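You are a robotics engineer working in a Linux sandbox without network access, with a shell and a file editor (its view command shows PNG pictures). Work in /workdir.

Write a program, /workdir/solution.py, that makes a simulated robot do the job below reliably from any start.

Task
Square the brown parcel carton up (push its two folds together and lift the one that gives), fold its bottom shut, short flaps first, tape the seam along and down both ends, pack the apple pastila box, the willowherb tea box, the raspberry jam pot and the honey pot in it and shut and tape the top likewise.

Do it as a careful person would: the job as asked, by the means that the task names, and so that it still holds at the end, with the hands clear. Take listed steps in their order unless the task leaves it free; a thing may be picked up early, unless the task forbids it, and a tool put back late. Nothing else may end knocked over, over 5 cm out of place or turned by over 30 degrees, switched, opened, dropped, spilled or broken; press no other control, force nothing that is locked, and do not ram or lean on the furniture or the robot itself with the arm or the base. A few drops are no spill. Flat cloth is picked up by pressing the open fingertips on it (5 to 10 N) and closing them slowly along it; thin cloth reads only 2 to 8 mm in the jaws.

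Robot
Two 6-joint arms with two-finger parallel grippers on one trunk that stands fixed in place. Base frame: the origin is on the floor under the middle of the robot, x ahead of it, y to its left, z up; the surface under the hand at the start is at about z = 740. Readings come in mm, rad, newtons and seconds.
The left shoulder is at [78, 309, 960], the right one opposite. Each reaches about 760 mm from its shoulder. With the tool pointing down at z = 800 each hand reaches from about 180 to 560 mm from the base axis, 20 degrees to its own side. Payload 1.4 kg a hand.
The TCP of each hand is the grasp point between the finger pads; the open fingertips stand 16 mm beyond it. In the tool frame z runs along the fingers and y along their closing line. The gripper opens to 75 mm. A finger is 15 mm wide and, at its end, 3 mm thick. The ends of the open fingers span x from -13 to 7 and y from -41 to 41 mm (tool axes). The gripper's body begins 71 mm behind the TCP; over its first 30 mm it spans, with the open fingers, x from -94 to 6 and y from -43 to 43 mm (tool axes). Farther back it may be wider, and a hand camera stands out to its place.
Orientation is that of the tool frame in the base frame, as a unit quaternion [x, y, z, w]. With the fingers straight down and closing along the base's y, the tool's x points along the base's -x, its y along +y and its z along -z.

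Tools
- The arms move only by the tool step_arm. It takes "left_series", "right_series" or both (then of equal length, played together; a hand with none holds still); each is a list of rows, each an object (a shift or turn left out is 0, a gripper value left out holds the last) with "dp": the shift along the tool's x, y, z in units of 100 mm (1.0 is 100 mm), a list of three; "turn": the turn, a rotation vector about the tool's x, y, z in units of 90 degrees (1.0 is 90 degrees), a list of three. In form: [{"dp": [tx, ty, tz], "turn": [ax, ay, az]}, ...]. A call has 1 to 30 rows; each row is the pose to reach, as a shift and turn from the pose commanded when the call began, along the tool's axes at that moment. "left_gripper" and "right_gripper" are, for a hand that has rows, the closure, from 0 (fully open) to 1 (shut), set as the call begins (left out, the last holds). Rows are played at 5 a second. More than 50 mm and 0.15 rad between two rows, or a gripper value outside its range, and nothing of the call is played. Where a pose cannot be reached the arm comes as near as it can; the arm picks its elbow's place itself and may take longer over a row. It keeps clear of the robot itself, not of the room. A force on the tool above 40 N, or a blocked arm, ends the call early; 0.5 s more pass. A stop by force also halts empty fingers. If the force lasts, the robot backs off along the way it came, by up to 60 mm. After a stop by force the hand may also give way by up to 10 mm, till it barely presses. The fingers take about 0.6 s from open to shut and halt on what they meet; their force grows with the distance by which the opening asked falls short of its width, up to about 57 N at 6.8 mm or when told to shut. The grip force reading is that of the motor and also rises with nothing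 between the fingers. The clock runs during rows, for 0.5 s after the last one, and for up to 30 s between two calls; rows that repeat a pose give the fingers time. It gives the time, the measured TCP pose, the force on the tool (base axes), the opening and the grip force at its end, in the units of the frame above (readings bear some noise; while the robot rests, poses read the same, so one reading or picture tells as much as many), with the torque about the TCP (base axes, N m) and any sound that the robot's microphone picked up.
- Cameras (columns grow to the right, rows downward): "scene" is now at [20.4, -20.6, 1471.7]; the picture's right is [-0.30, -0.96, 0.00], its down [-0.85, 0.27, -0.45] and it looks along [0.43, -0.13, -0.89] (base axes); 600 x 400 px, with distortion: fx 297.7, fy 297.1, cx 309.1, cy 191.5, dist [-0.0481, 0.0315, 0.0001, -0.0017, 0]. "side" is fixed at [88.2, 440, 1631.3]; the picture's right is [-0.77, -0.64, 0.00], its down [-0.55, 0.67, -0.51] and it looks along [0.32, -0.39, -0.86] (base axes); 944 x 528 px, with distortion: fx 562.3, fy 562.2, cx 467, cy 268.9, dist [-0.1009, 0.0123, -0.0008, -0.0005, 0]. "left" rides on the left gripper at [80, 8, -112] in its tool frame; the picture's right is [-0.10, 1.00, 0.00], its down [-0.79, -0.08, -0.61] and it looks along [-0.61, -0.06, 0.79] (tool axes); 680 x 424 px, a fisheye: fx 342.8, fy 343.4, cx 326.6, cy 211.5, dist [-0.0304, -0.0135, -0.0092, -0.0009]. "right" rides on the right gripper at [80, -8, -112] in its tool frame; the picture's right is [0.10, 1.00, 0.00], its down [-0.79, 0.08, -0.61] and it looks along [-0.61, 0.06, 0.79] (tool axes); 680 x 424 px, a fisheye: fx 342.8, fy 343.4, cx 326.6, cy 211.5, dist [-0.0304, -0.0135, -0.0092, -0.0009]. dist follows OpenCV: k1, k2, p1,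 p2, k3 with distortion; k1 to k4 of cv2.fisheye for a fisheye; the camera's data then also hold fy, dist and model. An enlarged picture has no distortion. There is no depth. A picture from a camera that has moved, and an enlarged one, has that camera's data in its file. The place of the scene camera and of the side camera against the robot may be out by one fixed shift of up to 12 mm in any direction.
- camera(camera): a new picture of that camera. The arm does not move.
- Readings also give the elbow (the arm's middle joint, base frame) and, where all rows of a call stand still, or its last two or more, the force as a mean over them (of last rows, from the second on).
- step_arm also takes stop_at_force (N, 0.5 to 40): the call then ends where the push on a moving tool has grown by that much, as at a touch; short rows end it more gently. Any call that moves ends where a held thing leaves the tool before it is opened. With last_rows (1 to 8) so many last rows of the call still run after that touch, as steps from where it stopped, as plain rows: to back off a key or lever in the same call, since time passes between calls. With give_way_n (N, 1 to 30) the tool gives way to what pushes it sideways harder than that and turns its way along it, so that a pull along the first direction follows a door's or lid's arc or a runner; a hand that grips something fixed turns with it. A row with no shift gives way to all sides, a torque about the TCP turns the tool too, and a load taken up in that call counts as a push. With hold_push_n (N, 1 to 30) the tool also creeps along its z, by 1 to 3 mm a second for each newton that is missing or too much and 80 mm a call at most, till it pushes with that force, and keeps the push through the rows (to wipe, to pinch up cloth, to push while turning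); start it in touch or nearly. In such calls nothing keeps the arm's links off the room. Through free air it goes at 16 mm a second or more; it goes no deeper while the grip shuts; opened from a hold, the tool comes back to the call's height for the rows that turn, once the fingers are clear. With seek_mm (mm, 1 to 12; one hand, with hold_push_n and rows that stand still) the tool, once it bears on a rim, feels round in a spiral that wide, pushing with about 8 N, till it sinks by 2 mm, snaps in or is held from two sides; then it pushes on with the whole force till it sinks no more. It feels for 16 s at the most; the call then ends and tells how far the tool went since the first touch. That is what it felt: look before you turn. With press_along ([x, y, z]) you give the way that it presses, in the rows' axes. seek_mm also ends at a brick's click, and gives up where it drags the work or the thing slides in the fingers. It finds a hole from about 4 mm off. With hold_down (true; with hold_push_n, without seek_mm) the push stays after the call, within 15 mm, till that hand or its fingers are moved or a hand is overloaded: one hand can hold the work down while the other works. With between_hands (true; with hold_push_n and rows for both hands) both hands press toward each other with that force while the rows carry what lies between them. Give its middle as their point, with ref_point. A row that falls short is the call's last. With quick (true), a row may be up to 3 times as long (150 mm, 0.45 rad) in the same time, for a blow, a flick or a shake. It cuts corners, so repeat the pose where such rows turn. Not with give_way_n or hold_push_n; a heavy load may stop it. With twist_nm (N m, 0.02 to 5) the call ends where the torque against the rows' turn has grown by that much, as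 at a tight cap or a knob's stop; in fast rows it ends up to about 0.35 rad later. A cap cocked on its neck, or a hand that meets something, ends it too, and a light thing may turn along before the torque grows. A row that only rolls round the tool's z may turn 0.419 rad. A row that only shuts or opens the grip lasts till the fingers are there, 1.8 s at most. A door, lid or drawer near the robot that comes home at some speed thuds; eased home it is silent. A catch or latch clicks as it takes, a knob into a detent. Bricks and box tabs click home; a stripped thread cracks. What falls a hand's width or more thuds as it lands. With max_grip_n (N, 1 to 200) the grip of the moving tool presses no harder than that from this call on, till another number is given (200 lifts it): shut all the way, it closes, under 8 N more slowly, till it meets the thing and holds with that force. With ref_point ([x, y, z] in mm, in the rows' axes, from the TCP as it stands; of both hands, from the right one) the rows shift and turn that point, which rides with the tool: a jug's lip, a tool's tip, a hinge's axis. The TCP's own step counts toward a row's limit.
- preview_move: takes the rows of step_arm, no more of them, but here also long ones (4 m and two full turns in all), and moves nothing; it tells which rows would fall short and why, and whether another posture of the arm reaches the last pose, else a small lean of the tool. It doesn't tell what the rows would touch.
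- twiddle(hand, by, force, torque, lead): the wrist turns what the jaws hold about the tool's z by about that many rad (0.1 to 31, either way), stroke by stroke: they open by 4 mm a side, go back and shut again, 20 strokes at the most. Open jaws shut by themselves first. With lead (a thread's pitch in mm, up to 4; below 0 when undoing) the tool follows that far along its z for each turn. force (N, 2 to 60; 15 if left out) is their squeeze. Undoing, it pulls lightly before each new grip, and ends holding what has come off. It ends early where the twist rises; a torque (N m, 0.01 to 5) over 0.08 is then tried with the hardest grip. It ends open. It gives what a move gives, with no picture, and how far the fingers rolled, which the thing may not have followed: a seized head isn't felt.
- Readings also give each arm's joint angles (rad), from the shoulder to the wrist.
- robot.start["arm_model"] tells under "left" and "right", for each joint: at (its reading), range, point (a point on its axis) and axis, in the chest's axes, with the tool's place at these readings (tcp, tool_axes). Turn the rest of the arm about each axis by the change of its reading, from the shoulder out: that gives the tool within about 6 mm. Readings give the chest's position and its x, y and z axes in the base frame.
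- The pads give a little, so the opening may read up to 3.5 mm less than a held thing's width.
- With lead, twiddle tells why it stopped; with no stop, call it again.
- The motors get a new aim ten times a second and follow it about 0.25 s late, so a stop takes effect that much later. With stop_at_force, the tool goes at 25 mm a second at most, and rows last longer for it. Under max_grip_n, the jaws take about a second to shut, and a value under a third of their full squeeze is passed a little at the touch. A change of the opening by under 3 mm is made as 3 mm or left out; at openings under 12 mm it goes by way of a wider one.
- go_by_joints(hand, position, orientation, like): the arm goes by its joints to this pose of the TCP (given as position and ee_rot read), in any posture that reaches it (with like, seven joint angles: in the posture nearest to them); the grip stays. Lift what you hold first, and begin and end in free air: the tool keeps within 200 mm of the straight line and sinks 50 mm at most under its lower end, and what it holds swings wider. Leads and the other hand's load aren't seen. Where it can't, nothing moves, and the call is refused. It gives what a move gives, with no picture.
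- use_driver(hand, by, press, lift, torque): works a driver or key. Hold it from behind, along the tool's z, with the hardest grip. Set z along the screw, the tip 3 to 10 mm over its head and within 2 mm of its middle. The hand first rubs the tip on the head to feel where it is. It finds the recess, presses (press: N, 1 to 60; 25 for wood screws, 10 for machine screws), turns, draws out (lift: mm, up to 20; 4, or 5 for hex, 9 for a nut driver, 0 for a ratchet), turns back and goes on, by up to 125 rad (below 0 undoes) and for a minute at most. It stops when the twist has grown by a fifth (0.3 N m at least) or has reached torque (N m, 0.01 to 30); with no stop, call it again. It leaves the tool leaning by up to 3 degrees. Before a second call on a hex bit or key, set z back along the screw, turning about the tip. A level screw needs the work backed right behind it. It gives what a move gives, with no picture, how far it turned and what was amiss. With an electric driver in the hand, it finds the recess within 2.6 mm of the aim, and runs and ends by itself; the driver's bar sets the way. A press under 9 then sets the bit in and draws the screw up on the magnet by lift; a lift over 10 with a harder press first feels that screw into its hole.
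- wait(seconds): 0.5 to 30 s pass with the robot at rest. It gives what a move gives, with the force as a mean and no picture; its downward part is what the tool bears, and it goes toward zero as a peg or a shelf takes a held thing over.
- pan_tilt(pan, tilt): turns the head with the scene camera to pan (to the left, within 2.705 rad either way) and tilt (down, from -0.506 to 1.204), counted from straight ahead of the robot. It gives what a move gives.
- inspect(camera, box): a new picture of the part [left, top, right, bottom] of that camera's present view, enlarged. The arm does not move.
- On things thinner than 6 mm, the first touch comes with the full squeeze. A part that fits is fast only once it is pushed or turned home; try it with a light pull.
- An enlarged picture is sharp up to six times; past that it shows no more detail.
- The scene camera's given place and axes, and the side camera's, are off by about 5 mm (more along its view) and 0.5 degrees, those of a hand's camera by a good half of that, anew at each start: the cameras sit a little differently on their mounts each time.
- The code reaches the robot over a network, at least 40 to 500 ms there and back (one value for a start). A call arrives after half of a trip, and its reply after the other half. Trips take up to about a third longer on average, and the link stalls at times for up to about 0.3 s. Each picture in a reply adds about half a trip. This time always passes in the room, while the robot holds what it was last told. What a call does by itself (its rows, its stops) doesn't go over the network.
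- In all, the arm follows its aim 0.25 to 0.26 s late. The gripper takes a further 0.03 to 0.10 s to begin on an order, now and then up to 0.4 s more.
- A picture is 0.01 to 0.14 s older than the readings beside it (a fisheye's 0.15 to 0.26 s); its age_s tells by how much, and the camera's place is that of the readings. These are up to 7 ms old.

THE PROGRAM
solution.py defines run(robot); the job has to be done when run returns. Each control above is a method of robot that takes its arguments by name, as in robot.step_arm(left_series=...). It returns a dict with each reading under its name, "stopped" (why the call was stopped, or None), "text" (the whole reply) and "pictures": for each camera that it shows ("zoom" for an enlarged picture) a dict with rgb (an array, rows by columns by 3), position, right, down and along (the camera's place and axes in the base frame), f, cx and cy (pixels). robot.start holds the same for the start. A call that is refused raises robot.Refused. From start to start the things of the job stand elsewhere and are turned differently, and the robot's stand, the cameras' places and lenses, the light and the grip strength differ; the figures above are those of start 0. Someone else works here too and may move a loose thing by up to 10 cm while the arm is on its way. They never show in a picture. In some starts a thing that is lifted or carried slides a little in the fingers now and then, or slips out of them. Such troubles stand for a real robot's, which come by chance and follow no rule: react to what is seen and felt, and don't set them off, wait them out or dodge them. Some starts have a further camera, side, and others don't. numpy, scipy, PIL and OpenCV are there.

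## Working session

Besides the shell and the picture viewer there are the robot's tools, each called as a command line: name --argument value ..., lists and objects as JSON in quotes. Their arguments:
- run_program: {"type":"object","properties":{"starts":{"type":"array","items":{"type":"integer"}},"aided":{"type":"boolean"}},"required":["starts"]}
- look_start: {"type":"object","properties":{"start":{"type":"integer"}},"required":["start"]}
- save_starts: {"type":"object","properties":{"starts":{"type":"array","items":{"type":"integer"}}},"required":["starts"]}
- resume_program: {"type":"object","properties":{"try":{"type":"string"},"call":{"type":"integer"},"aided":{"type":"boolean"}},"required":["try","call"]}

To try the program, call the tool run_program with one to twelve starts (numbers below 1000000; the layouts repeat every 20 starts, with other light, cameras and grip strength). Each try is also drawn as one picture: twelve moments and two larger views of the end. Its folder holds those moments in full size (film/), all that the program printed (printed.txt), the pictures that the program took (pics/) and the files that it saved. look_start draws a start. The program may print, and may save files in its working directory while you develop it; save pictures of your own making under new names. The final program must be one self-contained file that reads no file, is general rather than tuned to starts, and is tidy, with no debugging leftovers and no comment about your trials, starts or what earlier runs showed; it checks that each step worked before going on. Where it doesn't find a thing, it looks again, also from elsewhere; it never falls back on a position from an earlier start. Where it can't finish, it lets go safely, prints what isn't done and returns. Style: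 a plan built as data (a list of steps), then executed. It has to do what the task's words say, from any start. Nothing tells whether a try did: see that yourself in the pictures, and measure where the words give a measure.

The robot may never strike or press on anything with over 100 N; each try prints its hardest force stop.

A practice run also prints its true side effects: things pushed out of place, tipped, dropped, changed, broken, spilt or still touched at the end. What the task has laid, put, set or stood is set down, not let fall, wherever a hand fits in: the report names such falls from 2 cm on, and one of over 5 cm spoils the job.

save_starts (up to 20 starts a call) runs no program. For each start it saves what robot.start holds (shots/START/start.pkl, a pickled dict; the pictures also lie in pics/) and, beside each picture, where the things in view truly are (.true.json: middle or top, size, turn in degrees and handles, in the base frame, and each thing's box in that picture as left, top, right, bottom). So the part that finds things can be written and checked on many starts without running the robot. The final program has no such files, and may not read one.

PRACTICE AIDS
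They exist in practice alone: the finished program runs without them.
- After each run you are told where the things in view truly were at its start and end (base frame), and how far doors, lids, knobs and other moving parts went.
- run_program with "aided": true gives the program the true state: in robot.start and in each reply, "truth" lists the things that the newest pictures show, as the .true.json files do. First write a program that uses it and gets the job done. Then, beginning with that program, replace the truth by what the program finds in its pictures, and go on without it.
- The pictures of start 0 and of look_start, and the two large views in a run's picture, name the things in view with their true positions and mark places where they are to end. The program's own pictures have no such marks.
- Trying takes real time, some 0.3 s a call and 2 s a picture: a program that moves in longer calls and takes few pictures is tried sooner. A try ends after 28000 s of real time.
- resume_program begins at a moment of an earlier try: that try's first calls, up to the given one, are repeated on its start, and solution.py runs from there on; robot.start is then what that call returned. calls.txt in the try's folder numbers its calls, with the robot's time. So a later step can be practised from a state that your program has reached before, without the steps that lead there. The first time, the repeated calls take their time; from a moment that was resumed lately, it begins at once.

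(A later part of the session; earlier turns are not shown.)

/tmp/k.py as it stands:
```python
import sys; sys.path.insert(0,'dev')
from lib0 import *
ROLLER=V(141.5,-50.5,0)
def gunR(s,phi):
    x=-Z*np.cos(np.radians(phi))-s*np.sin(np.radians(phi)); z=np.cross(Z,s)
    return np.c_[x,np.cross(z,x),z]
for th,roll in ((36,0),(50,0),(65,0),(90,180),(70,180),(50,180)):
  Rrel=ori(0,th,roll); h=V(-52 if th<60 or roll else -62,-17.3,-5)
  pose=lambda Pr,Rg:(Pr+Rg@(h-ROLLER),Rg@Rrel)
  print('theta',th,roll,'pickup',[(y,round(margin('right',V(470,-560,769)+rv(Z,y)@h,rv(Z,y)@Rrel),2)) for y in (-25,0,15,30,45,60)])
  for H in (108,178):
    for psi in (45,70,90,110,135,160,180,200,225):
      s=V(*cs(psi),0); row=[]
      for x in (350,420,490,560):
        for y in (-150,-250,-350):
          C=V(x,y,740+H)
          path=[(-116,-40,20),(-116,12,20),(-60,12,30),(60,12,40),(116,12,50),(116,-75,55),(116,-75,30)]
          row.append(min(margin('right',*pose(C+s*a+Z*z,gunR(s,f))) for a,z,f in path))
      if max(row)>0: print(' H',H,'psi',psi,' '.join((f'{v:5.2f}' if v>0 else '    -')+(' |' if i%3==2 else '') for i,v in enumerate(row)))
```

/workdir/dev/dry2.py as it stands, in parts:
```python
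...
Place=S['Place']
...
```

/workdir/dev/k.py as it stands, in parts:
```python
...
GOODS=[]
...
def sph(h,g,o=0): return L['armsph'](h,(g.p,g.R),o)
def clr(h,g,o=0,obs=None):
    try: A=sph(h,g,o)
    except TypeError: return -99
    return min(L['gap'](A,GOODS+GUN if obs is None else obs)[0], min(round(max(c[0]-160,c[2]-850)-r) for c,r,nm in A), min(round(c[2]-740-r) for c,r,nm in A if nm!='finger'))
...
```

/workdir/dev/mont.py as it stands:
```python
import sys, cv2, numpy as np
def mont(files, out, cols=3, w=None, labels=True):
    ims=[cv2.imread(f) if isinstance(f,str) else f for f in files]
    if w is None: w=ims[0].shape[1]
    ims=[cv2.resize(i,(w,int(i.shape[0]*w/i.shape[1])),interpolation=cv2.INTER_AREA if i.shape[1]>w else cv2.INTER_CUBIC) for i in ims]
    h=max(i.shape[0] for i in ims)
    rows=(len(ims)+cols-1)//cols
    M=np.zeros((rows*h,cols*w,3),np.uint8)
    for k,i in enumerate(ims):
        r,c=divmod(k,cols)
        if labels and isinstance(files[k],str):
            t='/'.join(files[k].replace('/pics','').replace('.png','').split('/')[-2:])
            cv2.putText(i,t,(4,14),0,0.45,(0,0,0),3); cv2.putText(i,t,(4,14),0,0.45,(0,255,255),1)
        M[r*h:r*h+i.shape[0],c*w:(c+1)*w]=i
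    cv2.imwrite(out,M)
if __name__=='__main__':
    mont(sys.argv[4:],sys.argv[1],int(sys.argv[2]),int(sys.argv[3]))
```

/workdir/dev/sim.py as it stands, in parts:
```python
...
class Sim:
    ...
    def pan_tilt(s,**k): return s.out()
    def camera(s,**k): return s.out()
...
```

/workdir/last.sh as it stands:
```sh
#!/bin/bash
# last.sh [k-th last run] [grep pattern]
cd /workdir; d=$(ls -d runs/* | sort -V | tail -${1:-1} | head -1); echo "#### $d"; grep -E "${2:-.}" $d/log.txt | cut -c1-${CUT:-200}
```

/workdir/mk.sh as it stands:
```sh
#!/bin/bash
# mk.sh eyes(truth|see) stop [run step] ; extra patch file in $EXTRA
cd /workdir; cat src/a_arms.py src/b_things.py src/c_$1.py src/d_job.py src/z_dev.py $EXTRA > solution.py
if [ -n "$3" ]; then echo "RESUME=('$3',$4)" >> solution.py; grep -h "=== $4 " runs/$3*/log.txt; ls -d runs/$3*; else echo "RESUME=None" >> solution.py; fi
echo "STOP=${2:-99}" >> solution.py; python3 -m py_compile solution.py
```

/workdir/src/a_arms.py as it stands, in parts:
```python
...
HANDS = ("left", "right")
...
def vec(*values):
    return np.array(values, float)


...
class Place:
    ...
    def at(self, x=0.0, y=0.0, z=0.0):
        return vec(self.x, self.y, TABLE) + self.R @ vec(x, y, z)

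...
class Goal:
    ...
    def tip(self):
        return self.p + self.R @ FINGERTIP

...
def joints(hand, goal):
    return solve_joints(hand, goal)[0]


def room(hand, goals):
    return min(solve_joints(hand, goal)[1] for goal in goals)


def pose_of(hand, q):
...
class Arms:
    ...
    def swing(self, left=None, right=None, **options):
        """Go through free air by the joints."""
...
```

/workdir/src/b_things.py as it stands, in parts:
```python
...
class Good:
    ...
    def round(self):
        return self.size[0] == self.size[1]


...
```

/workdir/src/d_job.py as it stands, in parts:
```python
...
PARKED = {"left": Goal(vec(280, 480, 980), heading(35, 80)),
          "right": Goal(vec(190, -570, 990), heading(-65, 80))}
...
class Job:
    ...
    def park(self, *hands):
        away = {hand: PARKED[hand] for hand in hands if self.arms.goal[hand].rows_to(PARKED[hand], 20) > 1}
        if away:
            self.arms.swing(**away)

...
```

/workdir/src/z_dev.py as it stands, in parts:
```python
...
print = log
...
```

```bash
cd /workdir && cat dev/k.py; cat dev/dry2.py | head -80; python3 dev/mont.py view/a.png 3 500 runs/056_start0/v156_zoom.png runs/056_start0/v170_zoom.png runs/056_start0/v190_zoom.png runs/056_start0/v205_zoom.png runs/056_start0/v206_scene.png runs/056_start0/v128_scene.png
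```

```text
import sys, json, glob, numpy as np
L={}; exec(open('/workdir/dev/lib0.py').read()+open('/workdir/dev/clear.py').read(),L)
exec(''.join(open(f'/workdir/src/{f}.py').read() for f in ('a_arms','b_things','c_truth','d_job')))
np.set_printoptions(precision=1,suppress=True,linewidth=200)
GOODS=[]
for n in range(20):
    T={t['name']:t for f in glob.glob(f'/workdir/shots/{n}/pics/*.true.json') for t in json.load(open(f))['things']}
    for k in ('apple pastila box','willowherb tea box','raspberry jam pot','honey pot'):
        t=T[k]; R=turn(Z,t['yaw']); a,b,c=t['size']; f=.7 if a==b else 1
        GOODS+=[(np.array(t['centre'])+R@np.array([i*(a/2-10)*f,j*(b/2-10)*f,c/2-10]),12,k[:5]) for i in(-1,0,1) for j in(-1,1)]
GUN=[(GUN_PLACE.at(35.5+45*np.cos(a),7.5+45*np.sin(a),48),10,'gun') for a in np.arange(0,6.3,.3)]+[(GUN_PLACE.at(140,-40,48),15,'gun')]
def sph(h,g,o=0): return L['armsph'](h,(g.p,g.R),o)
def clr(h,g,o=0,obs=None):
    try: A=sph(h,g,o)
    except TypeError: return -99
    return min(L['gap'](A,GOODS+GUN if obs is None else obs)[0], min(round(max(c[0]-160,c[2]-850)-r) for c,r,nm in A), min(round(c[2]-740-r) for c,r,nm in A if nm!='finger'))
def rep(h,g,o=0,obs=None): return f'{room(h,[g]):5.2f}/{clr(h,g,o,obs):<4.0f}'
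"""ideal dry run with clearance report: dry2.py START [verbose]"""
import sys, os, pickle, runpy, json, glob, numpy as np
from scipy.spatial.transform import Rotation as Rot
L={}; exec(open('/workdir/dev/lib0.py').read()+open('/workdir/dev/clear.py').read(),L)
S=runpy.run_path('/workdir/solution.py'); G=S['run'].__globals__
Place=S['Place']
def one(n):
    st=pickle.load(open(f'/workdir/shots/{n}/start.pkl','rb')); st['pictures']={}
    T={t['name']:t for f in glob.glob(f'/workdir/shots/{n}/pics/*.true.json') for t in json.load(open(f))['things']}
    goods={k:T[k] for k in ('apple pastila box','willowherb tea box','raspberry jam pot','honey pot')}
    class Mock:
        class Refused(Exception): pass
        dry=True; seen=set()
        def __init__(s): s.start=st; s.s=dict(st,text='',stopped=None)
        def find(s,k,guess):
            first=k not in s.seen; s.seen.add(k)
            if k=='carton': c=T['brown parcel carton']; return S['Carton'](Place(*c['centre'][:2],c['yaw']+90)) if first else guess
            if k=='gun': g=T.get('red tape gun',dict(centre=[470,-560],yaw=(-25,0,29)[n%3])); return Place(*g['centre'][:2],g['yaw']) if first else guess
            goods.pop(k,0); return Place(*T[k]['centre'][:2],T[k]['yaw']+90)
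        def step_arm(s,**k):
            for h in ('left','right'):
                if h+'_series' in k:
                    g=arms[0].goal[h]; s.s[h+'_position']=list(g.p); s.s[h+'_ee_rot']=list(Rot.from_matrix(g.R).as_quat()); nn=len(k[h+'_series'])
                    if h+'_gripper' in k: s.s[h+'_opening']=75*(1-k[h+'_gripper'])
            s.s['clock']+=nn*.2+.8
            if worst:
                w=min(worst)
                if w[0]<25: G['log']('   !! gap',w)
            worst.clear(); return dict(s.s)
        def __getattr__(s,n): return lambda **k: dict(s.s)
    arms=[None]; worst=[]; m=Mock()
    def lead(self,hand,goal):
        arms[0]=self; out=lead0(self,hand,goal); job=self.robot.job
        try: A={h:L['armsph'](h,(g.p,g.R),m.s[h+'_opening']) for h,g in self.goal.items()}
        except TypeError: return out
        if job.gun_grasp is not None:
            g=self.goal['right']; Rg=g.R@job.gun_grasp.R.T; A['right']+=L['gunsph'](g.p+Rg@(S['ROLLER']-job.gun_grasp.p),Rg)
        worst.append(L['gap'](A['left'],A['right']))
        O=[(np.array([0,0,z]),45,'trunk') for z in range(850,1400,50)]+[(np.array([700+(z-740)*.3,y,z]),10,'card') for y in range(-175,260,30) for z in range(760,1050,30)]
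        for k,t in goods.items():
            R=L['rv'](L['Z'],t['yaw']); a,b,c=t['size']; f=.7 if a==b else 1
            O+=[(np.array(t['centre'])+R@np.array([i*(a/2-10)*f,j*(b/2-10)*f,c/2-10]),12,k[:5]) for i in(-1,0,1) for j in(-1,1)]
        if job.gun_grasp is None and job.carton.corner<20 and job.gun is not job.gun_home and np.linalg.norm(goal.p-job.gun.at())>150: O+=[(job.gun.at(35.5+45*np.cos(a),7.5+45*np.sin(a),48),10,'gun') for a in np.arange(0,6.3,.3)]
        import traceback
        if any(f.name=='swing' for f in traceback.extract_stack()) and job.carton.corner>20:
            c=job.carton; hx,hz=(121,147) if not c.end_up else (73,S['MIDDLE_HEIGHT'][c.end_up]+54+67*np.cos(np.radians(min(c.flaps))))
            def dist(p): d=np.abs(c.place.local(p)-[0,0,hz/2])-[hx,104,hz/2]; return np.linalg.norm(np.maximum(d,0))+min(d.max(),0)
            worst.append(min((round(dist(p)-r)+10,nm,'carton+10') for p,r,nm in A[hand]))
        w=L['gap'](A[hand],O); worst.append((w[0]+10,*w[1:],'+10'))
        worst.append(min((round(max(c[0]-160,c[2]-850)-r)+10,nm,'shelf+10') for c,r,nm in A[hand]))
        worst.append(min((round(c[2]-740-r)+10,nm,'table+10') for c,r,nm in A[hand] if nm not in('finger','roll','roller','handle')))
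        return out
    S['Arms'].lead=lead; G['check']=lambda *a: None
    os.makedirs('/tmp/dry',exist_ok=True); os.chdir('/tmp/dry'); open('log.txt','w'); S['run'](m)
    ls=open('log.txt').read().split('\n'); print('START',n)
    for i,l in enumerate(ls):
        if '!!' in l: print(l,'  ',next(x for x in ls[i:]+['[end'] if x.startswith('['))[:28])
        elif not l.startswith(('[','===')) or ' end t=' in l or os.environ.get('V'): print(l[:170])
lead0=S['Arms'].lead
for n in sys.argv[1:]: one(int(n))
```

View /workdir/view/a.png

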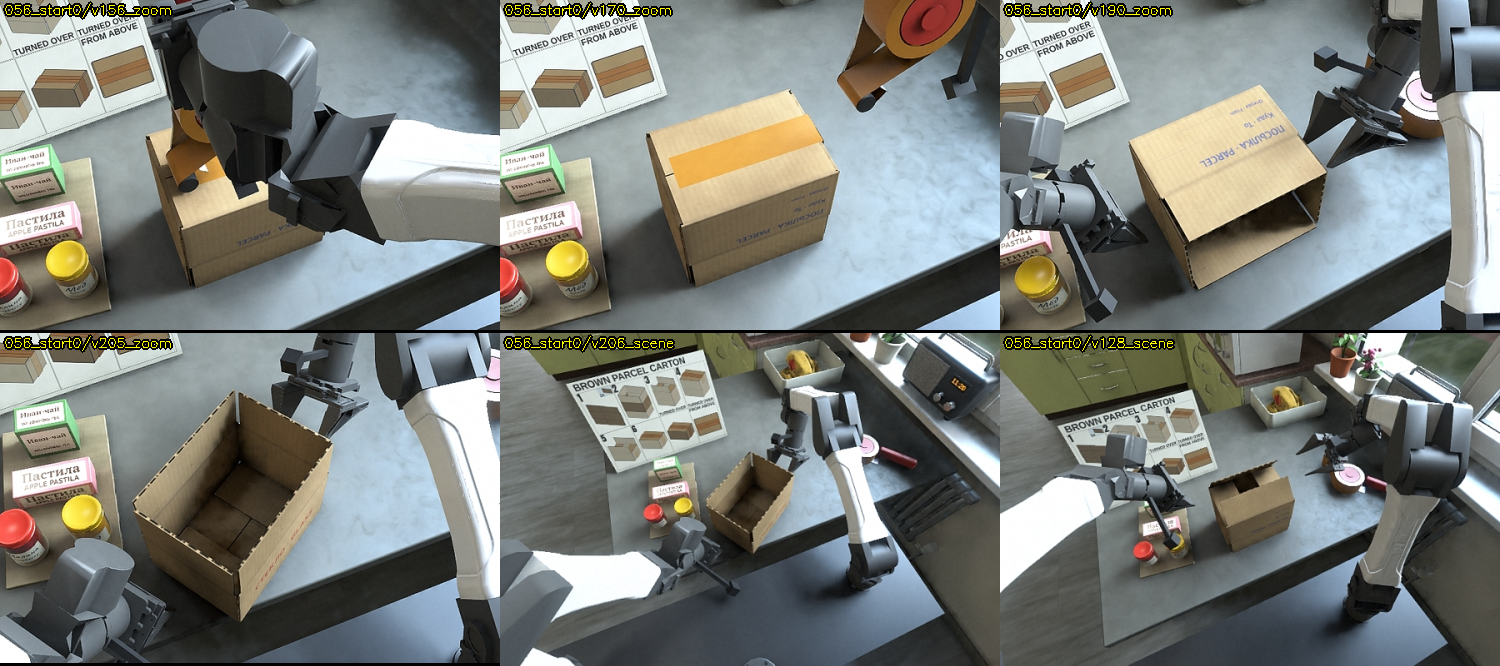

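```bash
cd /workdir && ls shots/0/pics; cat shots/0/pics/000_left.json; echo; cut -c1-1500 shots/0/pics/000_right.true.json | tr -d ' \n' | cut -c1-2500; echo; cat dev/vis0.py | head -40; python3 -c "import cv2; print(cv2.__version__, hasattr(cv2,'SIFT_create'))"; nproc
```

```text
000_left.json
000_left.png
000_left.true.json
000_right.json
000_right.png
000_right.true.json
000_scene.json
000_scene.png
000_scene.true.json
000_side.json
000_side.png
000_side.true.json
{"position": [195.7, 448.0, 1083.1], "right": [0.0937, 0.9956, 0.0098], "down": [0.7923, -0.0806, 0.6048], "along": [0.6029, -0.0489, -0.7963], "f": 342.8, "cx": 326.6, "cy": 211.5, "fy": 343.4, "dist": [-0.0304, -0.0135, -0.0092, -0.0009], "model": "fisheye", "age_s": 0.215}
{"time_s":0.0,"things":[{"name":"brownparcelcarton","centre":[466.0,-163.0,742.0],"size":[200.0,101.0,4.0],"yaw":-114.0,"tilt":0,"foot_top_z":[740.0,743.0]},{"name":"applepastilabox","centre":[515.0,89.0,765.0],"size":[110.0,45.0,35.0],"yaw":-97.0,"tilt":0,"foot_top_z":[748.0,783.0],"box":[459,225,528,277]},{"name":"brownparcelcartoninside","top":[425.0,-145.0,813.0],"size":[188.0,128.0],"yaw":-114.0},{"name":"willowherbteabox","centre":[599.0,78.0,783.0],"size":[75.0,45.0,70.0],"yaw":-97.0,"tilt":0,"foot_top_z":[748.0,818.0]},{"name":"raspberryjampot","centre":[434.0,144.0,785.0],"size":[52.0,52.0,74.0],"yaw":-97.0,"tilt":0,"foot_top_z":[748.0,821.0],"box":[521,190,569,250]},{"name":"honeypot","centre":[423.0,57.0,785.0],"size":[52.0,52.0,74.0],"yaw":-97.0,"tilt":0,"foot_top_z":[748.0,821.0],"box":[474,176,527,239]},{"name":"brownparcelcartonbackbottomflap","centre":[330.0,-256.0,751.0],"handles":[[293.0,-275.0,751.0]],"moves":"turns","axis":[-0.4,-0.92,0.0],"pivot":[363.0,-271.0,751.0],"now":0.0,"shut_open":[90.0,0.0],"box":[174,26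,349,159]},{"name":"brownparcelcartonfrontbottomflap","centre":[387.0,-128.0,742.0],"handles":[[375.0,-88.0,742.0]],"moves":"turns","axis":[0.4,0.92,0.0],"pivot":[420.0,-143.0,742.0],"now":0.0,"shut_open":[90.0,0.0],"box":[307,84,442,163]},{"name":"brown

import sys; sys.path.insert(0,'/workdir/dev')
from lib0 import *
def load(f):
    p=json.load(open(f.replace('.png','.json')))
    p={k:(np.array(v) if isinstance(v,list) else v) for k,v in p.items()}
    p['rgb']=cv2.imread(f)[:,:,::-1].copy(); return p
def ortho(p,o,ex,ey,xr,yr,s):
    xs=np.arange(xr[0],xr[1],1/s); ys=np.arange(yr[1],yr[0],-1/s)
    G=np.array(o)+xs[None,:,None]*ex+ys[:,None,None]*ey
    uv=project(p,G.reshape(-1,3)).reshape(len(ys),len(xs),2).astype(np.float32)
    return cv2.remap(p['rgb'][:,:,::-1],uv[...,0],uv[...,1],cv2.INTER_CUBIC)
def grid(im,xr,yr,s,d):
    for x in range(int(np.ceil(xr[0]/d))*d,xr[1],d):
        u=int((x-xr[0])*s); cv2.putText(im,str(x),(u-8,10),0,0.33,(0,255,255),1)
        for y in range(int(np.ceil(yr[0]/d))*d,yr[1],d):
            v=int((yr[1]-y)*s); cv2.circle(im,(u,v),1,(0,255,0),-1); cv2.putText(im,str(y),(0,v+3),0,0.33,(0,255,255),1)
    return im
4.12.0 True
2
```

```bash
cd /workdir && python3 dev/mont.py view/a.png 2 700 shots/3/pics/000_scene.png shots/3/pics/000_right.png shots/3/pics/000_left.png shots/7/pics/000_right.png
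```

```text
(no output)
```

View /workdir/view/a.png

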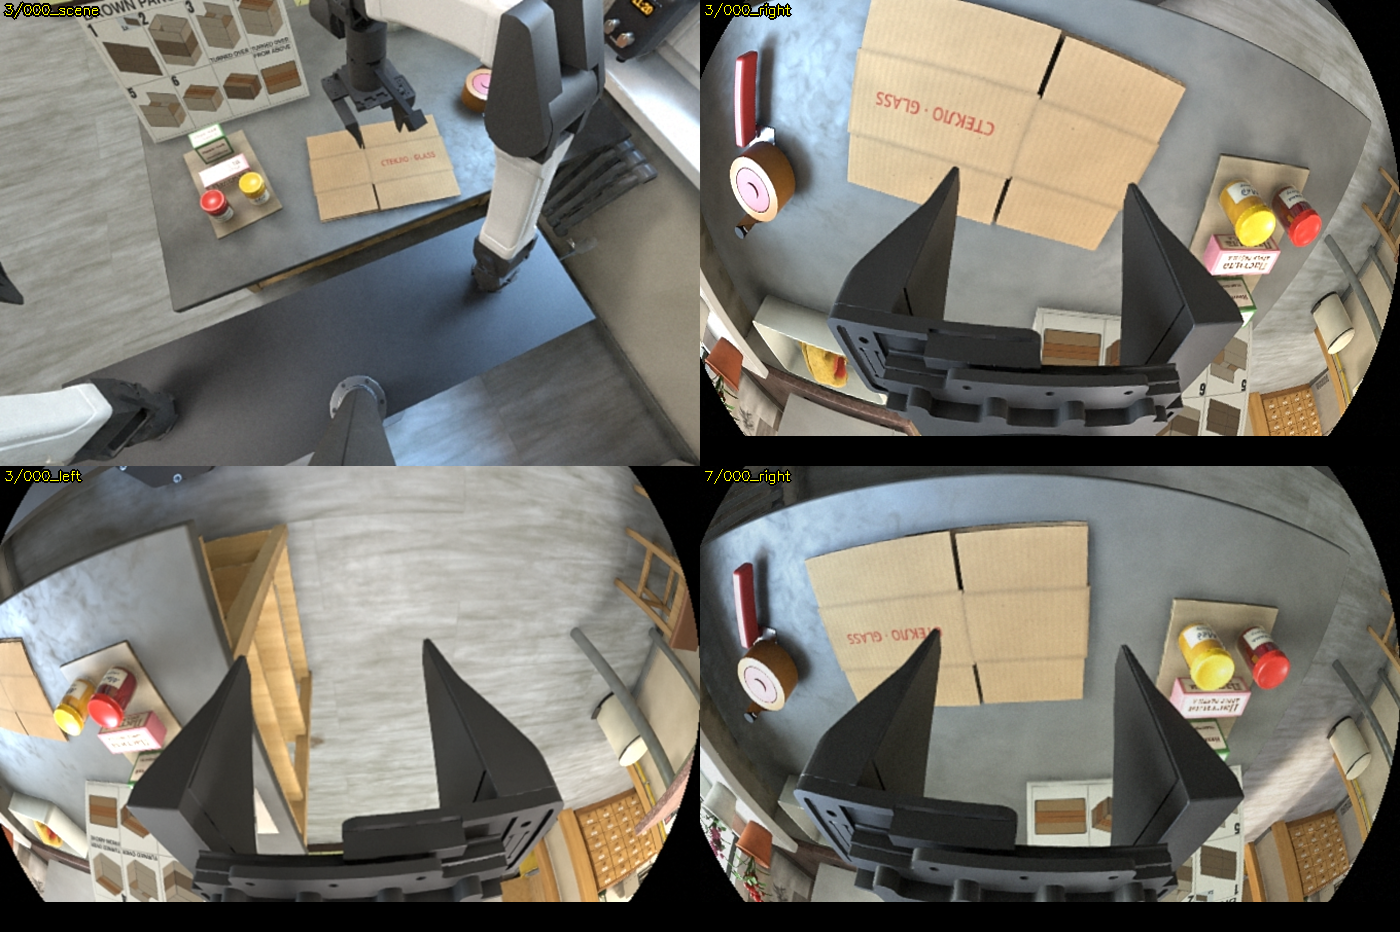

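```bash
cd /workdir && cat > dev/gen1.py <<'E'
exec(open('/workdir/dev/k.py').read())
rng=np.random.default_rng(1)
def cam(h,g):
    s=1 if h=='left' else -1
    return g.p+g.R@vec(80,8*s,-112), g.R@np.c_[vec(-.1*s,1,0),vec(-.79,-.08*s,-.61),vec(-.61,-.06*s,.79)]
C=np.array([Place(440,-160).at(x,y) for x in(-120,120) for y in(100,-240)])
O=GOODS+[(np.array([0,0,z]),60,'trunk') for z in range(850,1400,50)]+[(np.array([690+(z-740)*.3,y,z]),10,'card') for y in range(-175,260,30) for z in range(760,1050,30)]
out={}
for h in HANDS:
    other=sph(*[(k,PARKED[k]) for k in HANDS if k!=h][0],75)
    def ok(q):
        g=pose_of(h,q)
        return g.tip[2]>850 and room(h,[g])>.1 and clr(h,g,75,O+other)>35 and g.p[1]>-600
    Q=[]
    while len(Q)<150:
        q=rng.uniform(vec(-1.4,-.8,.3,-1.4,.3,-1.9),vec(1.4,1.2,2.8,1.4,2.8,1.9)); g=pose_of(h,q)
        if not(850<g.tip[2]<1130): continue
        p,R=cam(h,g); d=(C-p)@R; th=np.arctan2(np.hypot(d[:,0],d[:,1]),d[:,2]); uv=343*d[:,:2]/np.hypot(d[:,0],d[:,1])[:,None]*th[:,None]
        if (abs(uv[:,0])<300).all() and (uv[:,1]>-230).all() and (uv[:,1]<110).all() and np.linalg.norm(d.mean(0))<480 and ok(q): Q.append(q)
    sel=[Q[0]]
    while len(sel)<22: sel.append(max(Q,key=lambda q:min(np.linalg.norm((q-s)*vec(1,1,1,1,1,.6)) for s in sel)))
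    cur=joints(h,PARKED[h]); path=[]
    while sel:
        sel.sort(key=lambda q:np.abs(q-cur).max())
        k=next((i for i,q in enumerate(sel) if all(ok(cur+(q-cur)*t) for t in np.linspace(.1,1,10))),None)
        if k is None: break
        cur=sel.pop(k); path.append(cur)
    while not all(ok(path[-1]+(joints(h,PARKED[h])-path[-1])*t) for t in np.linspace(0,.85,10)): path.pop()
    out[h]=np.round(path,3).tolist(); print(h,len(path),np.degrees(path).min(0),np.degrees(path).max(0))
open('dev/x1.py','w').write(f'''
QS={out}
def survey(job):
    r=job.arms.robot; job.arms.swing(**PARKED)
    for a in ((-.45,1.0),(0.2,1.0),(-.9,.85)):
        r.pan_tilt(pan=a[0],tilt=a[1]); r.camera(camera='scene')
    for h in HANDS:
        for q in QS[h]:
            job.arms.swing(**{{h:pose_of(h,np.array(q))}},hold=1); r.camera(camera=h)
        job.park(h)
PLAN=[('survey',survey)]
''')
E
time python3 dev/gen1.py && EXTRA=dev/x1.py ./mk.sh truth 99 && python3 dev/dry2.py 3
```

```text
left 21 [ -75.3   -7.6   49.7  -68.7   44.9 -105.9] [-15.4  53.1 152.8  70.1 157.8 108.1]
right 22 [ -62.6  -45.    60.7   14.1   27.5 -108.2] [ 77.7  40.9 159.3  78.1 157.9 105.8]
START 3
=== 1 @96 end t=141 cpu=2

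real	0m18.558s
user	0m17.929s
sys	0m0.752s
```

run_program --starts '[0,1,2,3]' --aided true

```text
start 0: the program ran to its end; ended at 83 s after 56 calls; force stops 0; side effects: none; picture: runs/057_start0/film.png
truly, at the start (base frame, mm): brown parcel carton middle [466.0, -163.0, 742.0], turned -114.0 degrees; apple pastila box middle [515.0, 89.0, 765.0], turned -97.0 degrees; brown parcel carton inside top [425.0, -145.0, 813.0], turned -114.0 degrees; willowherb tea box middle [599.0, 78.0, 783.0], turned -97.0 degrees; raspberry jam pot middle [434.0, 144.0, 785.0], turned -97.0 degrees; honey pot middle [423.0, 57.0, 785.0], turned -97.0 degrees; brown parcel carton back bottom flap middle [330.0, -256.0, 751.0], turned to 0.0 degrees (shut 90.0, open 0.0); brown parcel carton front bottom flap middle [387.0, -128.0, 742.0], turned to 0.0 degrees (shut 90.0, open 0.0); brown parcel carton right bottom flap middle [322.0, -285.0, 744.0], turned to -0.0 degrees (shut 90.0, open 0.0); brown parcel carton left bottom flap middle [403.0, -102.0, 748.0], turned to 0.0 degrees (shut 90.0, open 0.0); brown parcel carton back wall middle [410.0, -291.0, 751.0], turned to 178.0 degrees (shut 90.0, open 0.0); brown parcel carton left wall middle [478.0, -136.0, 748.0], turned to 2.0 degrees (shut 90.0, open 0.0); brown parcel carton back top flap middle [489.0, -326.0, 751.0], turned to 0.0 degrees (shut 90.0, open 0.0); brown parcel carton front top flap middle [545.0, -198.0, 742.0], turned to 0.0 degrees (shut 90.0, open 0.0); brown parcel carton left top flap middle [553.0, -169.0, 748.0], turned to 0.0 degrees (shut 90.0, open 0.0); parcel goods board middle [508.0, 90.0, 744.0], turned -97.0 degrees
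truly, at the end (base frame, mm): brown parcel carton middle [466.0, -163.0, 742.0], turned -114.0 degrees; apple pastila box middle [515.0, 89.0, 765.0], turned -97.0 degrees; brown parcel carton inside top [425.0, -145.0, 813.0], turned -114.0 degrees; willowherb tea box middle [599.0, 78.0, 783.0], turned -97.0 degrees; raspberry jam pot middle [434.0, 144.0, 785.0], turned -97.0 degrees; honey pot middle [423.0, 57.0, 785.0], turned -97.0 degrees; brown parcel carton right bottom flap middle [322.0, -285.0, 744.0], turned to -0.0 degrees (shut 90.0, open 0.0); brown parcel carton back bottom flap middle [330.0, -256.0, 751.0], turned to 0.0 degrees (shut 90.0, open 0.0); brown parcel carton back wall middle [410.0, -291.0, 751.0], turned to 178.0 degrees (shut 90.0, open 0.0); brown parcel carton front bottom flap middle [387.0, -128.0, 742.0], turned to 0.0 degrees (shut 90.0, open 0.0); brown parcel carton back top flap middle [489.0, -326.0, 751.0], turned to 0.0 degrees (shut 90.0, open 0.0); brown parcel carton left bottom flap middle [403.0, -102.0, 748.0], turned to 0.0 degrees (shut 90.0, open 0.0); brown parcel carton left wall middle [478.0, -136.0, 748.0], turned to 2.0 degrees (shut 90.0, open 0.0); brown parcel carton front top flap middle [545.0, -198.0, 742.0], turned to 0.0 degrees (shut 90.0, open 0.0); brown parcel carton left top flap middle [553.0, -169.0, 748.0], turned to 0.0 degrees (shut 90.0, open 0.0); red tape gun middle [472.0, -561.0, 769.0], turned 29.0 degrees
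truly, parts that move: brown parcel carton back bottom flap turns from 90 (shut) to 0 (open) degrees: 0 at the start, 0 to 0 on the way, 0 at the end; brown parcel carton front bottom flap turns from 90 (shut) to 0 (open) degrees: 0 at the start, 0 to 0 on the way, 0 at the end; brown parcel carton right bottom flap turns from 90 (shut) to 0 (open) degrees: -0 at the start, -0 to -0 on the way, -0 at the end; brown parcel carton left bottom flap turns from 90 (shut) to 0 (open) degrees: 0 at the start, 0 to 0 on the way, 0 at the end; brown parcel carton back wall turns from 90 (shut) to 0 (open) degrees: 178 at the start, 178 to 178 on the way, 178 at the end; brown parcel carton left wall turns from 90 (shut) to 0 (open) degrees: 2 at the start, 2 to 2 on the way, 2 at the end; brown parcel carton back top flap turns from 90 (shut) to 0 (open) degrees: 0 at the start, 0 to 0 on the way, 0 at the end; brown parcel carton front top flap turns from 90 (shut) to 0 (open) degrees: 0 at the start, 0 to 0 on the way, 0 at the end

start 1: the program ran to its end; ended at 88 s after 56 calls; force stops 0; side effects: none; picture: runs/057_start1/film.png
truly, at the start (base frame, mm): brown parcel carton middle [449.0, -173.0, 742.0], turned -90.0 degrees; apple pastila box middle [503.0, 98.0, 765.0], turned -104.0 degrees; brown parcel carton inside top [404.0, -173.0, 813.0], turned -90.0 degrees; willowherb tea box middle [584.0, 79.0, 783.0], turned -104.0 degrees; raspberry jam pot middle [428.0, 162.0, 785.0], turned -104.0 degrees; honey pot middle [407.0, 76.0, 785.0], turned -104.0 degrees; brown parcel carton left bottom flap middle [366.0, -143.0, 748.0], turned to 0.0 degrees (shut 90.0, open 0.0); brown parcel carton front bottom flap middle [362.0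, -173.0, 742.0], turned to 0.0 degrees (shut 90.0, open 0.0); brown parcel carton left wall middle [449.0, -143.0, 748.0], turned to 2.0 degrees (shut 90.0, open 0.0); brown parcel carton back bottom flap middle [362.0, -313.0, 751.0], turned to 0.0 degrees (shut 90.0, open 0.0); brown parcel carton back wall middle [448.0, -313.0, 751.0], turned to 178.0 degrees (shut 90.0, open 0.0); brown parcel carton left top flap middle [531.0, -143.0, 748.0], turned to 0.0 degrees (shut 90.0, open 0.0); brown parcel carton front top flap middle [535.0, -174.0, 742.0], turned to 0.0 degrees (shut 90.0, open 0.0); brown parcel carton back top flap middle [535.0, -313.0, 751.0], turned to 0.0 degrees (shut 90.0, open 0.0); parcel goods board middle [495.0, 100.0, 744.0], turned -104.0 degrees
truly, at the end (base frame, mm): brown parcel carton middle [449.0, -173.0, 742.0], turned -90.0 degrees; apple pastila box middle [503.0, 98.0, 765.0], turned -104.0 degrees; brown parcel carton inside top [404.0, -173.0, 813.0], turned -90.0 degrees; willowherb tea box middle [584.0, 79.0, 783.0], turned -104.0 degrees; raspberry jam pot middle [428.0, 162.0, 785.0], turned -104.0 degrees; honey pot middle [407.0, 76.0, 785.0], turned -104.0 degrees; brown parcel carton back bottom flap middle [362.0, -313.0, 751.0], turned to 0.0 degrees (shut 90.0, open 0.0); brown parcel carton right bottom flap middle [366.0, -343.0, 744.0], turned to -0.0 degrees (shut 90.0, open 0.0); brown parcel carton front bottom flap middle [362.0, -173.0, 742.0], turned to 0.0 degrees (shut 90.0, open 0.0); brown parcel carton left bottom flap middle [366.0, -143.0, 748.0], turned to 0.0 degrees (shut 90.0, open 0.0); brown parcel carton back wall middle [448.0, -313.0, 751.0], turned to 178.0 degrees (shut 90.0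, open 0.0); brown parcel carton left wall middle [449.0, -143.0, 748.0], turned to 2.0 degrees (shut 90.0, open 0.0); brown parcel carton back top flap middle [535.0, -313.0, 751.0], turned to 0.0 degrees (shut 90.0, open 0.0); brown parcel carton front top flap middle [535.0, -174.0, 742.0], turned to 0.0 degrees (shut 90.0, open 0.0); brown parcel carton left top flap middle [531.0, -143.0, 748.0], turned to 0.0 degrees (shut 90.0, open 0.0); red tape gun middle [466.0, -557.0, 769.0], turned 10.0 degrees
truly, parts that move: brown parcel carton left bottom flap turns from 90 (shut) to 0 (open) degrees: 0 at the start, 0 to 0 on the way, 0 at the end; brown parcel carton front bottom flap turns from 90 (shut) to 0 (open) degrees: 0 at the start, 0 to 0 on the way, 0 at the end; brown parcel carton left wall turns from 90 (shut) to 0 (open) degrees: 2 at the start, 2 to 2 on the way, 2 at the end; brown parcel carton back bottom flap turns from 90 (shut) to 0 (open) degrees: 0 at the start, 0 to 0 on the way, 0 at the end; brown parcel carton back wall turns from 90 (shut) to 0 (open) degrees: 178 at the start, 178 to 178 on the way, 178 at the end; brown parcel carton left top flap turns from 90 (shut) to 0 (open) degrees: 0 at the start, 0 to 0 on the way, 0 at the end; brown parcel carton front top flap turns from 90 (shut) to 0 (open) degrees: 0 at the start, 0 to 0 on the way, 0 at the end; brown parcel carton back top flap turns from 90 (shut) to 0 (open) degrees: 0 at the start, 0 to 0 on the way, 0 at the end

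start 2: the program ran to its end; ended at 88 s after 56 calls; force stops 0; side effects: none; picture: runs/057_start2/film.png
truly, at the start (base frame, mm): brown parcel carton middle [441.0, -173.0, 742.0], turned -102.0 degrees; apple pastila box middle [530.0, 130.0, 765.0], turned -86.0 degrees; brown parcel carton inside top [398.0, -164.0, 813.0], turned -102.0 degrees; willowherb tea box middle [613.0, 136.0, 783.0], turned -86.0 degrees; raspberry jam pot middle [439.0, 168.0, 785.0], turned -86.0 degrees; honey pot middle [445.0, 80.0, 785.0], turned -86.0 degrees; brown parcel carton left bottom flap middle [367.0, -127.0, 748.0], turned to 0.0 degrees (shut 90.0, open 0.0); brown parcel carton front bottom flap middle [357.0, -155.0, 742.0], turned to 0.0 degrees (shut 90.0, open 0.0); brown parcel carton back bottom flap middle [328.0, -292.0, 751.0], turned to 0.0 degrees (shut 90.0, open 0.0); brown parcel carton left wall middle [448.0, -144.0, 748.0], turned to 2.0 degrees (shut 90.0, open 0.0); brown parcel carton right bottom flap middle [326.0, -323.0, 744.0], turned to -0.0 degrees (shut 90.0, open 0.0); brown parcel carton back wall middle [412.0, -310.0, 751.0], turned to 178.0 degrees (shut 90.0, open 0.0); brown parcel carton right wall middle [406.0, -340.0, 744.0], turned to 2.0 degrees (shut 90.0, open 0.0); brown parcel carton left top flap middle [528.0, -161.0, 748.0], turned to 0.0 degrees (shut 90.0, open 0.0); brown parcel carton front top flap middle [526.0, -191.0, 742.0], turned to 0.0 degrees (shut 90.0, open 0.0); parcel goods board middle [522.0, 129.0, 744.0], turned -86.0 degrees
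truly, at the end (base frame, mm): apple pastila box middle [530.0, 130.0, 765.0], turned -86.0 degrees; brown parcel carton inside top [398.0, -164.0, 813.0], turned -102.0 degrees; willowherb tea box middle [613.0, 136.0, 783.0], turned -86.0 degrees; raspberry jam pot middle [439.0, 168.0, 785.0], turned -86.0 degrees; honey pot middle [445.0, 80.0, 785.0], turned -86.0 degrees; brown parcel carton back bottom flap middle [328.0, -292.0, 751.0], turned to 0.0 degrees (shut 90.0, open 0.0); brown parcel carton right bottom flap middle [326.0, -323.0, 744.0], turned to -0.0 degrees (shut 90.0, open 0.0); brown parcel carton back wall middle [412.0, -310.0, 751.0], turned to 178.0 degrees (shut 90.0, open 0.0); brown parcel carton right wall middle [406.0, -340.0, 744.0], turned to 2.0 degrees (shut 90.0, open 0.0); brown parcel carton front bottom flap middle [357.0, -155.0, 742.0], turned to 0.0 degrees (shut 90.0, open 0.0); brown parcel carton left bottom flap middle [367.0, -127.0, 748.0], turned to 0.0 degrees (shut 90.0, open 0.0); brown parcel carton right top flap middle [487.0, -357.0, 744.0], turned to -0.0 degrees (shut 90.0, open 0.0); brown parcel carton back top flap middle [497.0, -328.0, 751.0], turned to 0.0 degrees (shut 90.0, open 0.0); brown parcel carton left wall middle [448.0, -144.0, 748.0], turned to 2.0 degrees (shut 90.0, open 0.0); brown parcel carton front top flap middle [526.0, -191.0, 742.0], turned to 0.0 degrees (shut 90.0, open 0.0); brown parcel carton left top flap middle [528.0, -161.0, 748.0], turned to 0.0 degrees (shut 90.0, open 0.0)
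truly, parts that move: brown parcel carton left bottom flap turns from 90 (shut) to 0 (open) degrees: 0 at the start, 0 to 0 on the way, 0 at the end; brown parcel carton front bottom flap turns from 90 (shut) to 0 (open) degrees: 0 at the start, 0 to 0 on the way, 0 at the end; brown parcel carton back bottom flap turns from 90 (shut) to 0 (open) degrees: 0 at the start, 0 to 0 on the way, 0 at the end; brown parcel carton left wall turns from 90 (shut) to 0 (open) degrees: 2 at the start, 2 to 2 on the way, 2 at the end; brown parcel carton right bottom flap turns from 90 (shut) to 0 (open) degrees: -0 at the start, -0 to -0 on the way, -0 at the end; brown parcel carton back wall turns from 90 (shut) to 0 (open) degrees: 178 at the start, 178 to 178 on the way, 178 at the end; brown parcel carton right wall turns from 90 (shut) to 0 (open) degrees: 2 at the start, 2 to 2 on the way, 2 at the end; brown parcel carton left top flap turns from 90 (shut) to 0 (open) degrees: 0 at the start, 0 to 0 on the way, 0 at the end

start 3: the program ran to its end; ended at 82 s after 56 calls; force stops 0; side effects: none; picture: runs/057_start3/film.png
truly, at the start (base frame, mm): brown parcel carton middle [425.0, -174.0, 742.0], turned -101.0 degrees; apple pastila box middle [518.0, 111.0, 765.0], turned -83.0 degrees; brown parcel carton inside top [381.0, -166.0, 813.0], turned -101.0 degrees; willowherb tea box middle [601.0, 121.0, 783.0], turned -83.0 degrees; raspberry jam pot middle [425.0, 144.0, 785.0], turned -83.0 degrees; honey pot middle [436.0, 56.0, 785.0], turned -83.0 degrees; brown parcel carton front bottom flap middle [340.0, -158.0, 742.0], turned to 0.0 degrees (shut 90.0, open 0.0); brown parcel carton left bottom flap middle [349.0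, -129.0, 748.0], turned to 0.0 degrees (shut 90.0, open 0.0); brown parcel carton back bottom flap middle [314.0, -296.0, 751.0], turned to 0.0 degrees (shut 90.0, open 0.0); brown parcel carton left wall middle [430.0, -144.0, 748.0], turned to 2.0 degrees (shut 90.0, open 0.0); brown parcel carton back wall middle [399.0, -312.0, 751.0], turned to 178.0 degrees (shut 90.0, open 0.0); brown parcel carton left top flap middle [511.0, -160.0, 748.0], turned to 0.0 degrees (shut 90.0, open 0.0); brown parcel carton front top flap middle [510.0, -190.0, 742.0], turned to 0.0 degrees (shut 90.0, open 0.0); brown parcel carton back top flap middle [484.0, -327.0, 751.0], turned to 0.0 degrees (shut 90.0, open 0.0); parcel goods board middle [510.0, 110.0, 744.0], turned -83.0 degrees
truly, at the end (base frame, mm): brown parcel carton middle [425.0, -174.0, 742.0], turned -101.0 degrees; apple pastila box middle [518.0, 111.0, 765.0], turned -83.0 degrees; brown parcel carton inside top [381.0, -166.0, 813.0], turned -101.0 degrees; willowherb tea box middle [601.0, 121.0, 783.0], turned -83.0 degrees; raspberry jam pot middle [425.0, 144.0, 785.0], turned -83.0 degrees; honey pot middle [436.0, 56.0, 785.0], turned -83.0 degrees; brown parcel carton back bottom flap middle [314.0, -296.0, 751.0], turned to 0.0 degrees (shut 90.0, open 0.0); brown parcel carton back wall middle [399.0, -312.0, 751.0], turned to 178.0 degrees (shut 90.0, open 0.0); brown parcel carton front bottom flap middle [340.0, -158.0, 742.0], turned to 0.0 degrees (shut 90.0, open 0.0); brown parcel carton left bottom flap middle [349.0, -129.0, 748.0], turned to 0.0 degrees (shut 90.0, open 0.0); brown parcel carton back top flap middle [484.0, -327.0, 751.0], turned to 0.0 degrees (shut 90.0, open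 0.0); brown parcel carton left wall middle [430.0, -144.0, 748.0], turned to 2.0 degrees (shut 90.0, open 0.0); brown parcel carton front top flap middle [510.0, -190.0, 742.0], turned to 0.0 degrees (shut 90.0, open 0.0); brown parcel carton left top flap middle [511.0, -160.0, 748.0], turned to 0.0 degrees (shut 90.0, open 0.0); red tape gun middle [471.0, -587.0, 769.0], turned -11.0 degrees
truly, parts that move: brown parcel carton front bottom flap turns from 90 (shut) to 0 (open) degrees: 0 at the start, 0 to 0 on the way, 0 at the end; brown parcel carton left bottom flap turns from 90 (shut) to 0 (open) degrees: 0 at the start, 0 to 0 on the way, 0 at the end; brown parcel carton back bottom flap turns from 90 (shut) to 0 (open) degrees: 0 at the start, 0 to 0 on the way, 0 at the end; brown parcel carton left wall turns from 90 (shut) to 0 (open) degrees: 2 at the start, 2 to 2 on the way, 2 at the end; brown parcel carton back wall turns from 90 (shut) to 0 (open) degrees: 178 at the start, 178 to 178 on the way, 178 at the end; brown parcel carton left top flap turns from 90 (shut) to 0 (open) degrees: 0 at the start, 0 to 0 on the way, 0 at the end; brown parcel carton front top flap turns from 90 (shut) to 0 (open) degrees: 0 at the start, 0 to 0 on the way, 0 at the end; brown parcel carton back top flap turns from 90 (shut) to 0 (open) degrees: 0 at the start, 0 to 0 on the way, 0 at the end
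```

```bash
cd /workdir && ./last.sh 1 | tail -4; tail -3 runs/057_start3/calls.txt | cut -c1-300; python3 dev/mont.py view/a.png 5 320 $(ls runs/057_start3/v*_left.png | head -20)
```

```text
[53] survey:862 R(291,-322,911) e(-2,0,-2) F(0,1,0) o75 | c(425,-174,742) y-11 t0
[55] survey:862 R(250,-293,919) e(31,-9,17) F(0,-1,0) o75 | c(425,-174,742) y-11 t0 right hand out of reach, approached as far as the arm can: row 8 (row 8: the arm would meet the robot's body; short 
[56] survey:862 R(249,-292,919) e(30,-8,16) F(1,-2,0) o75 | c(425,-174,742) y-11 t0 right hand out of reach, approached as far as the arm can: row 1 (row 1: the arm would meet the robot's body; short 
TROUBLE an arm was stopped on its way
54 79.1 s camera
55 81.4 s step_arm
56 82.3 s step_arm
```

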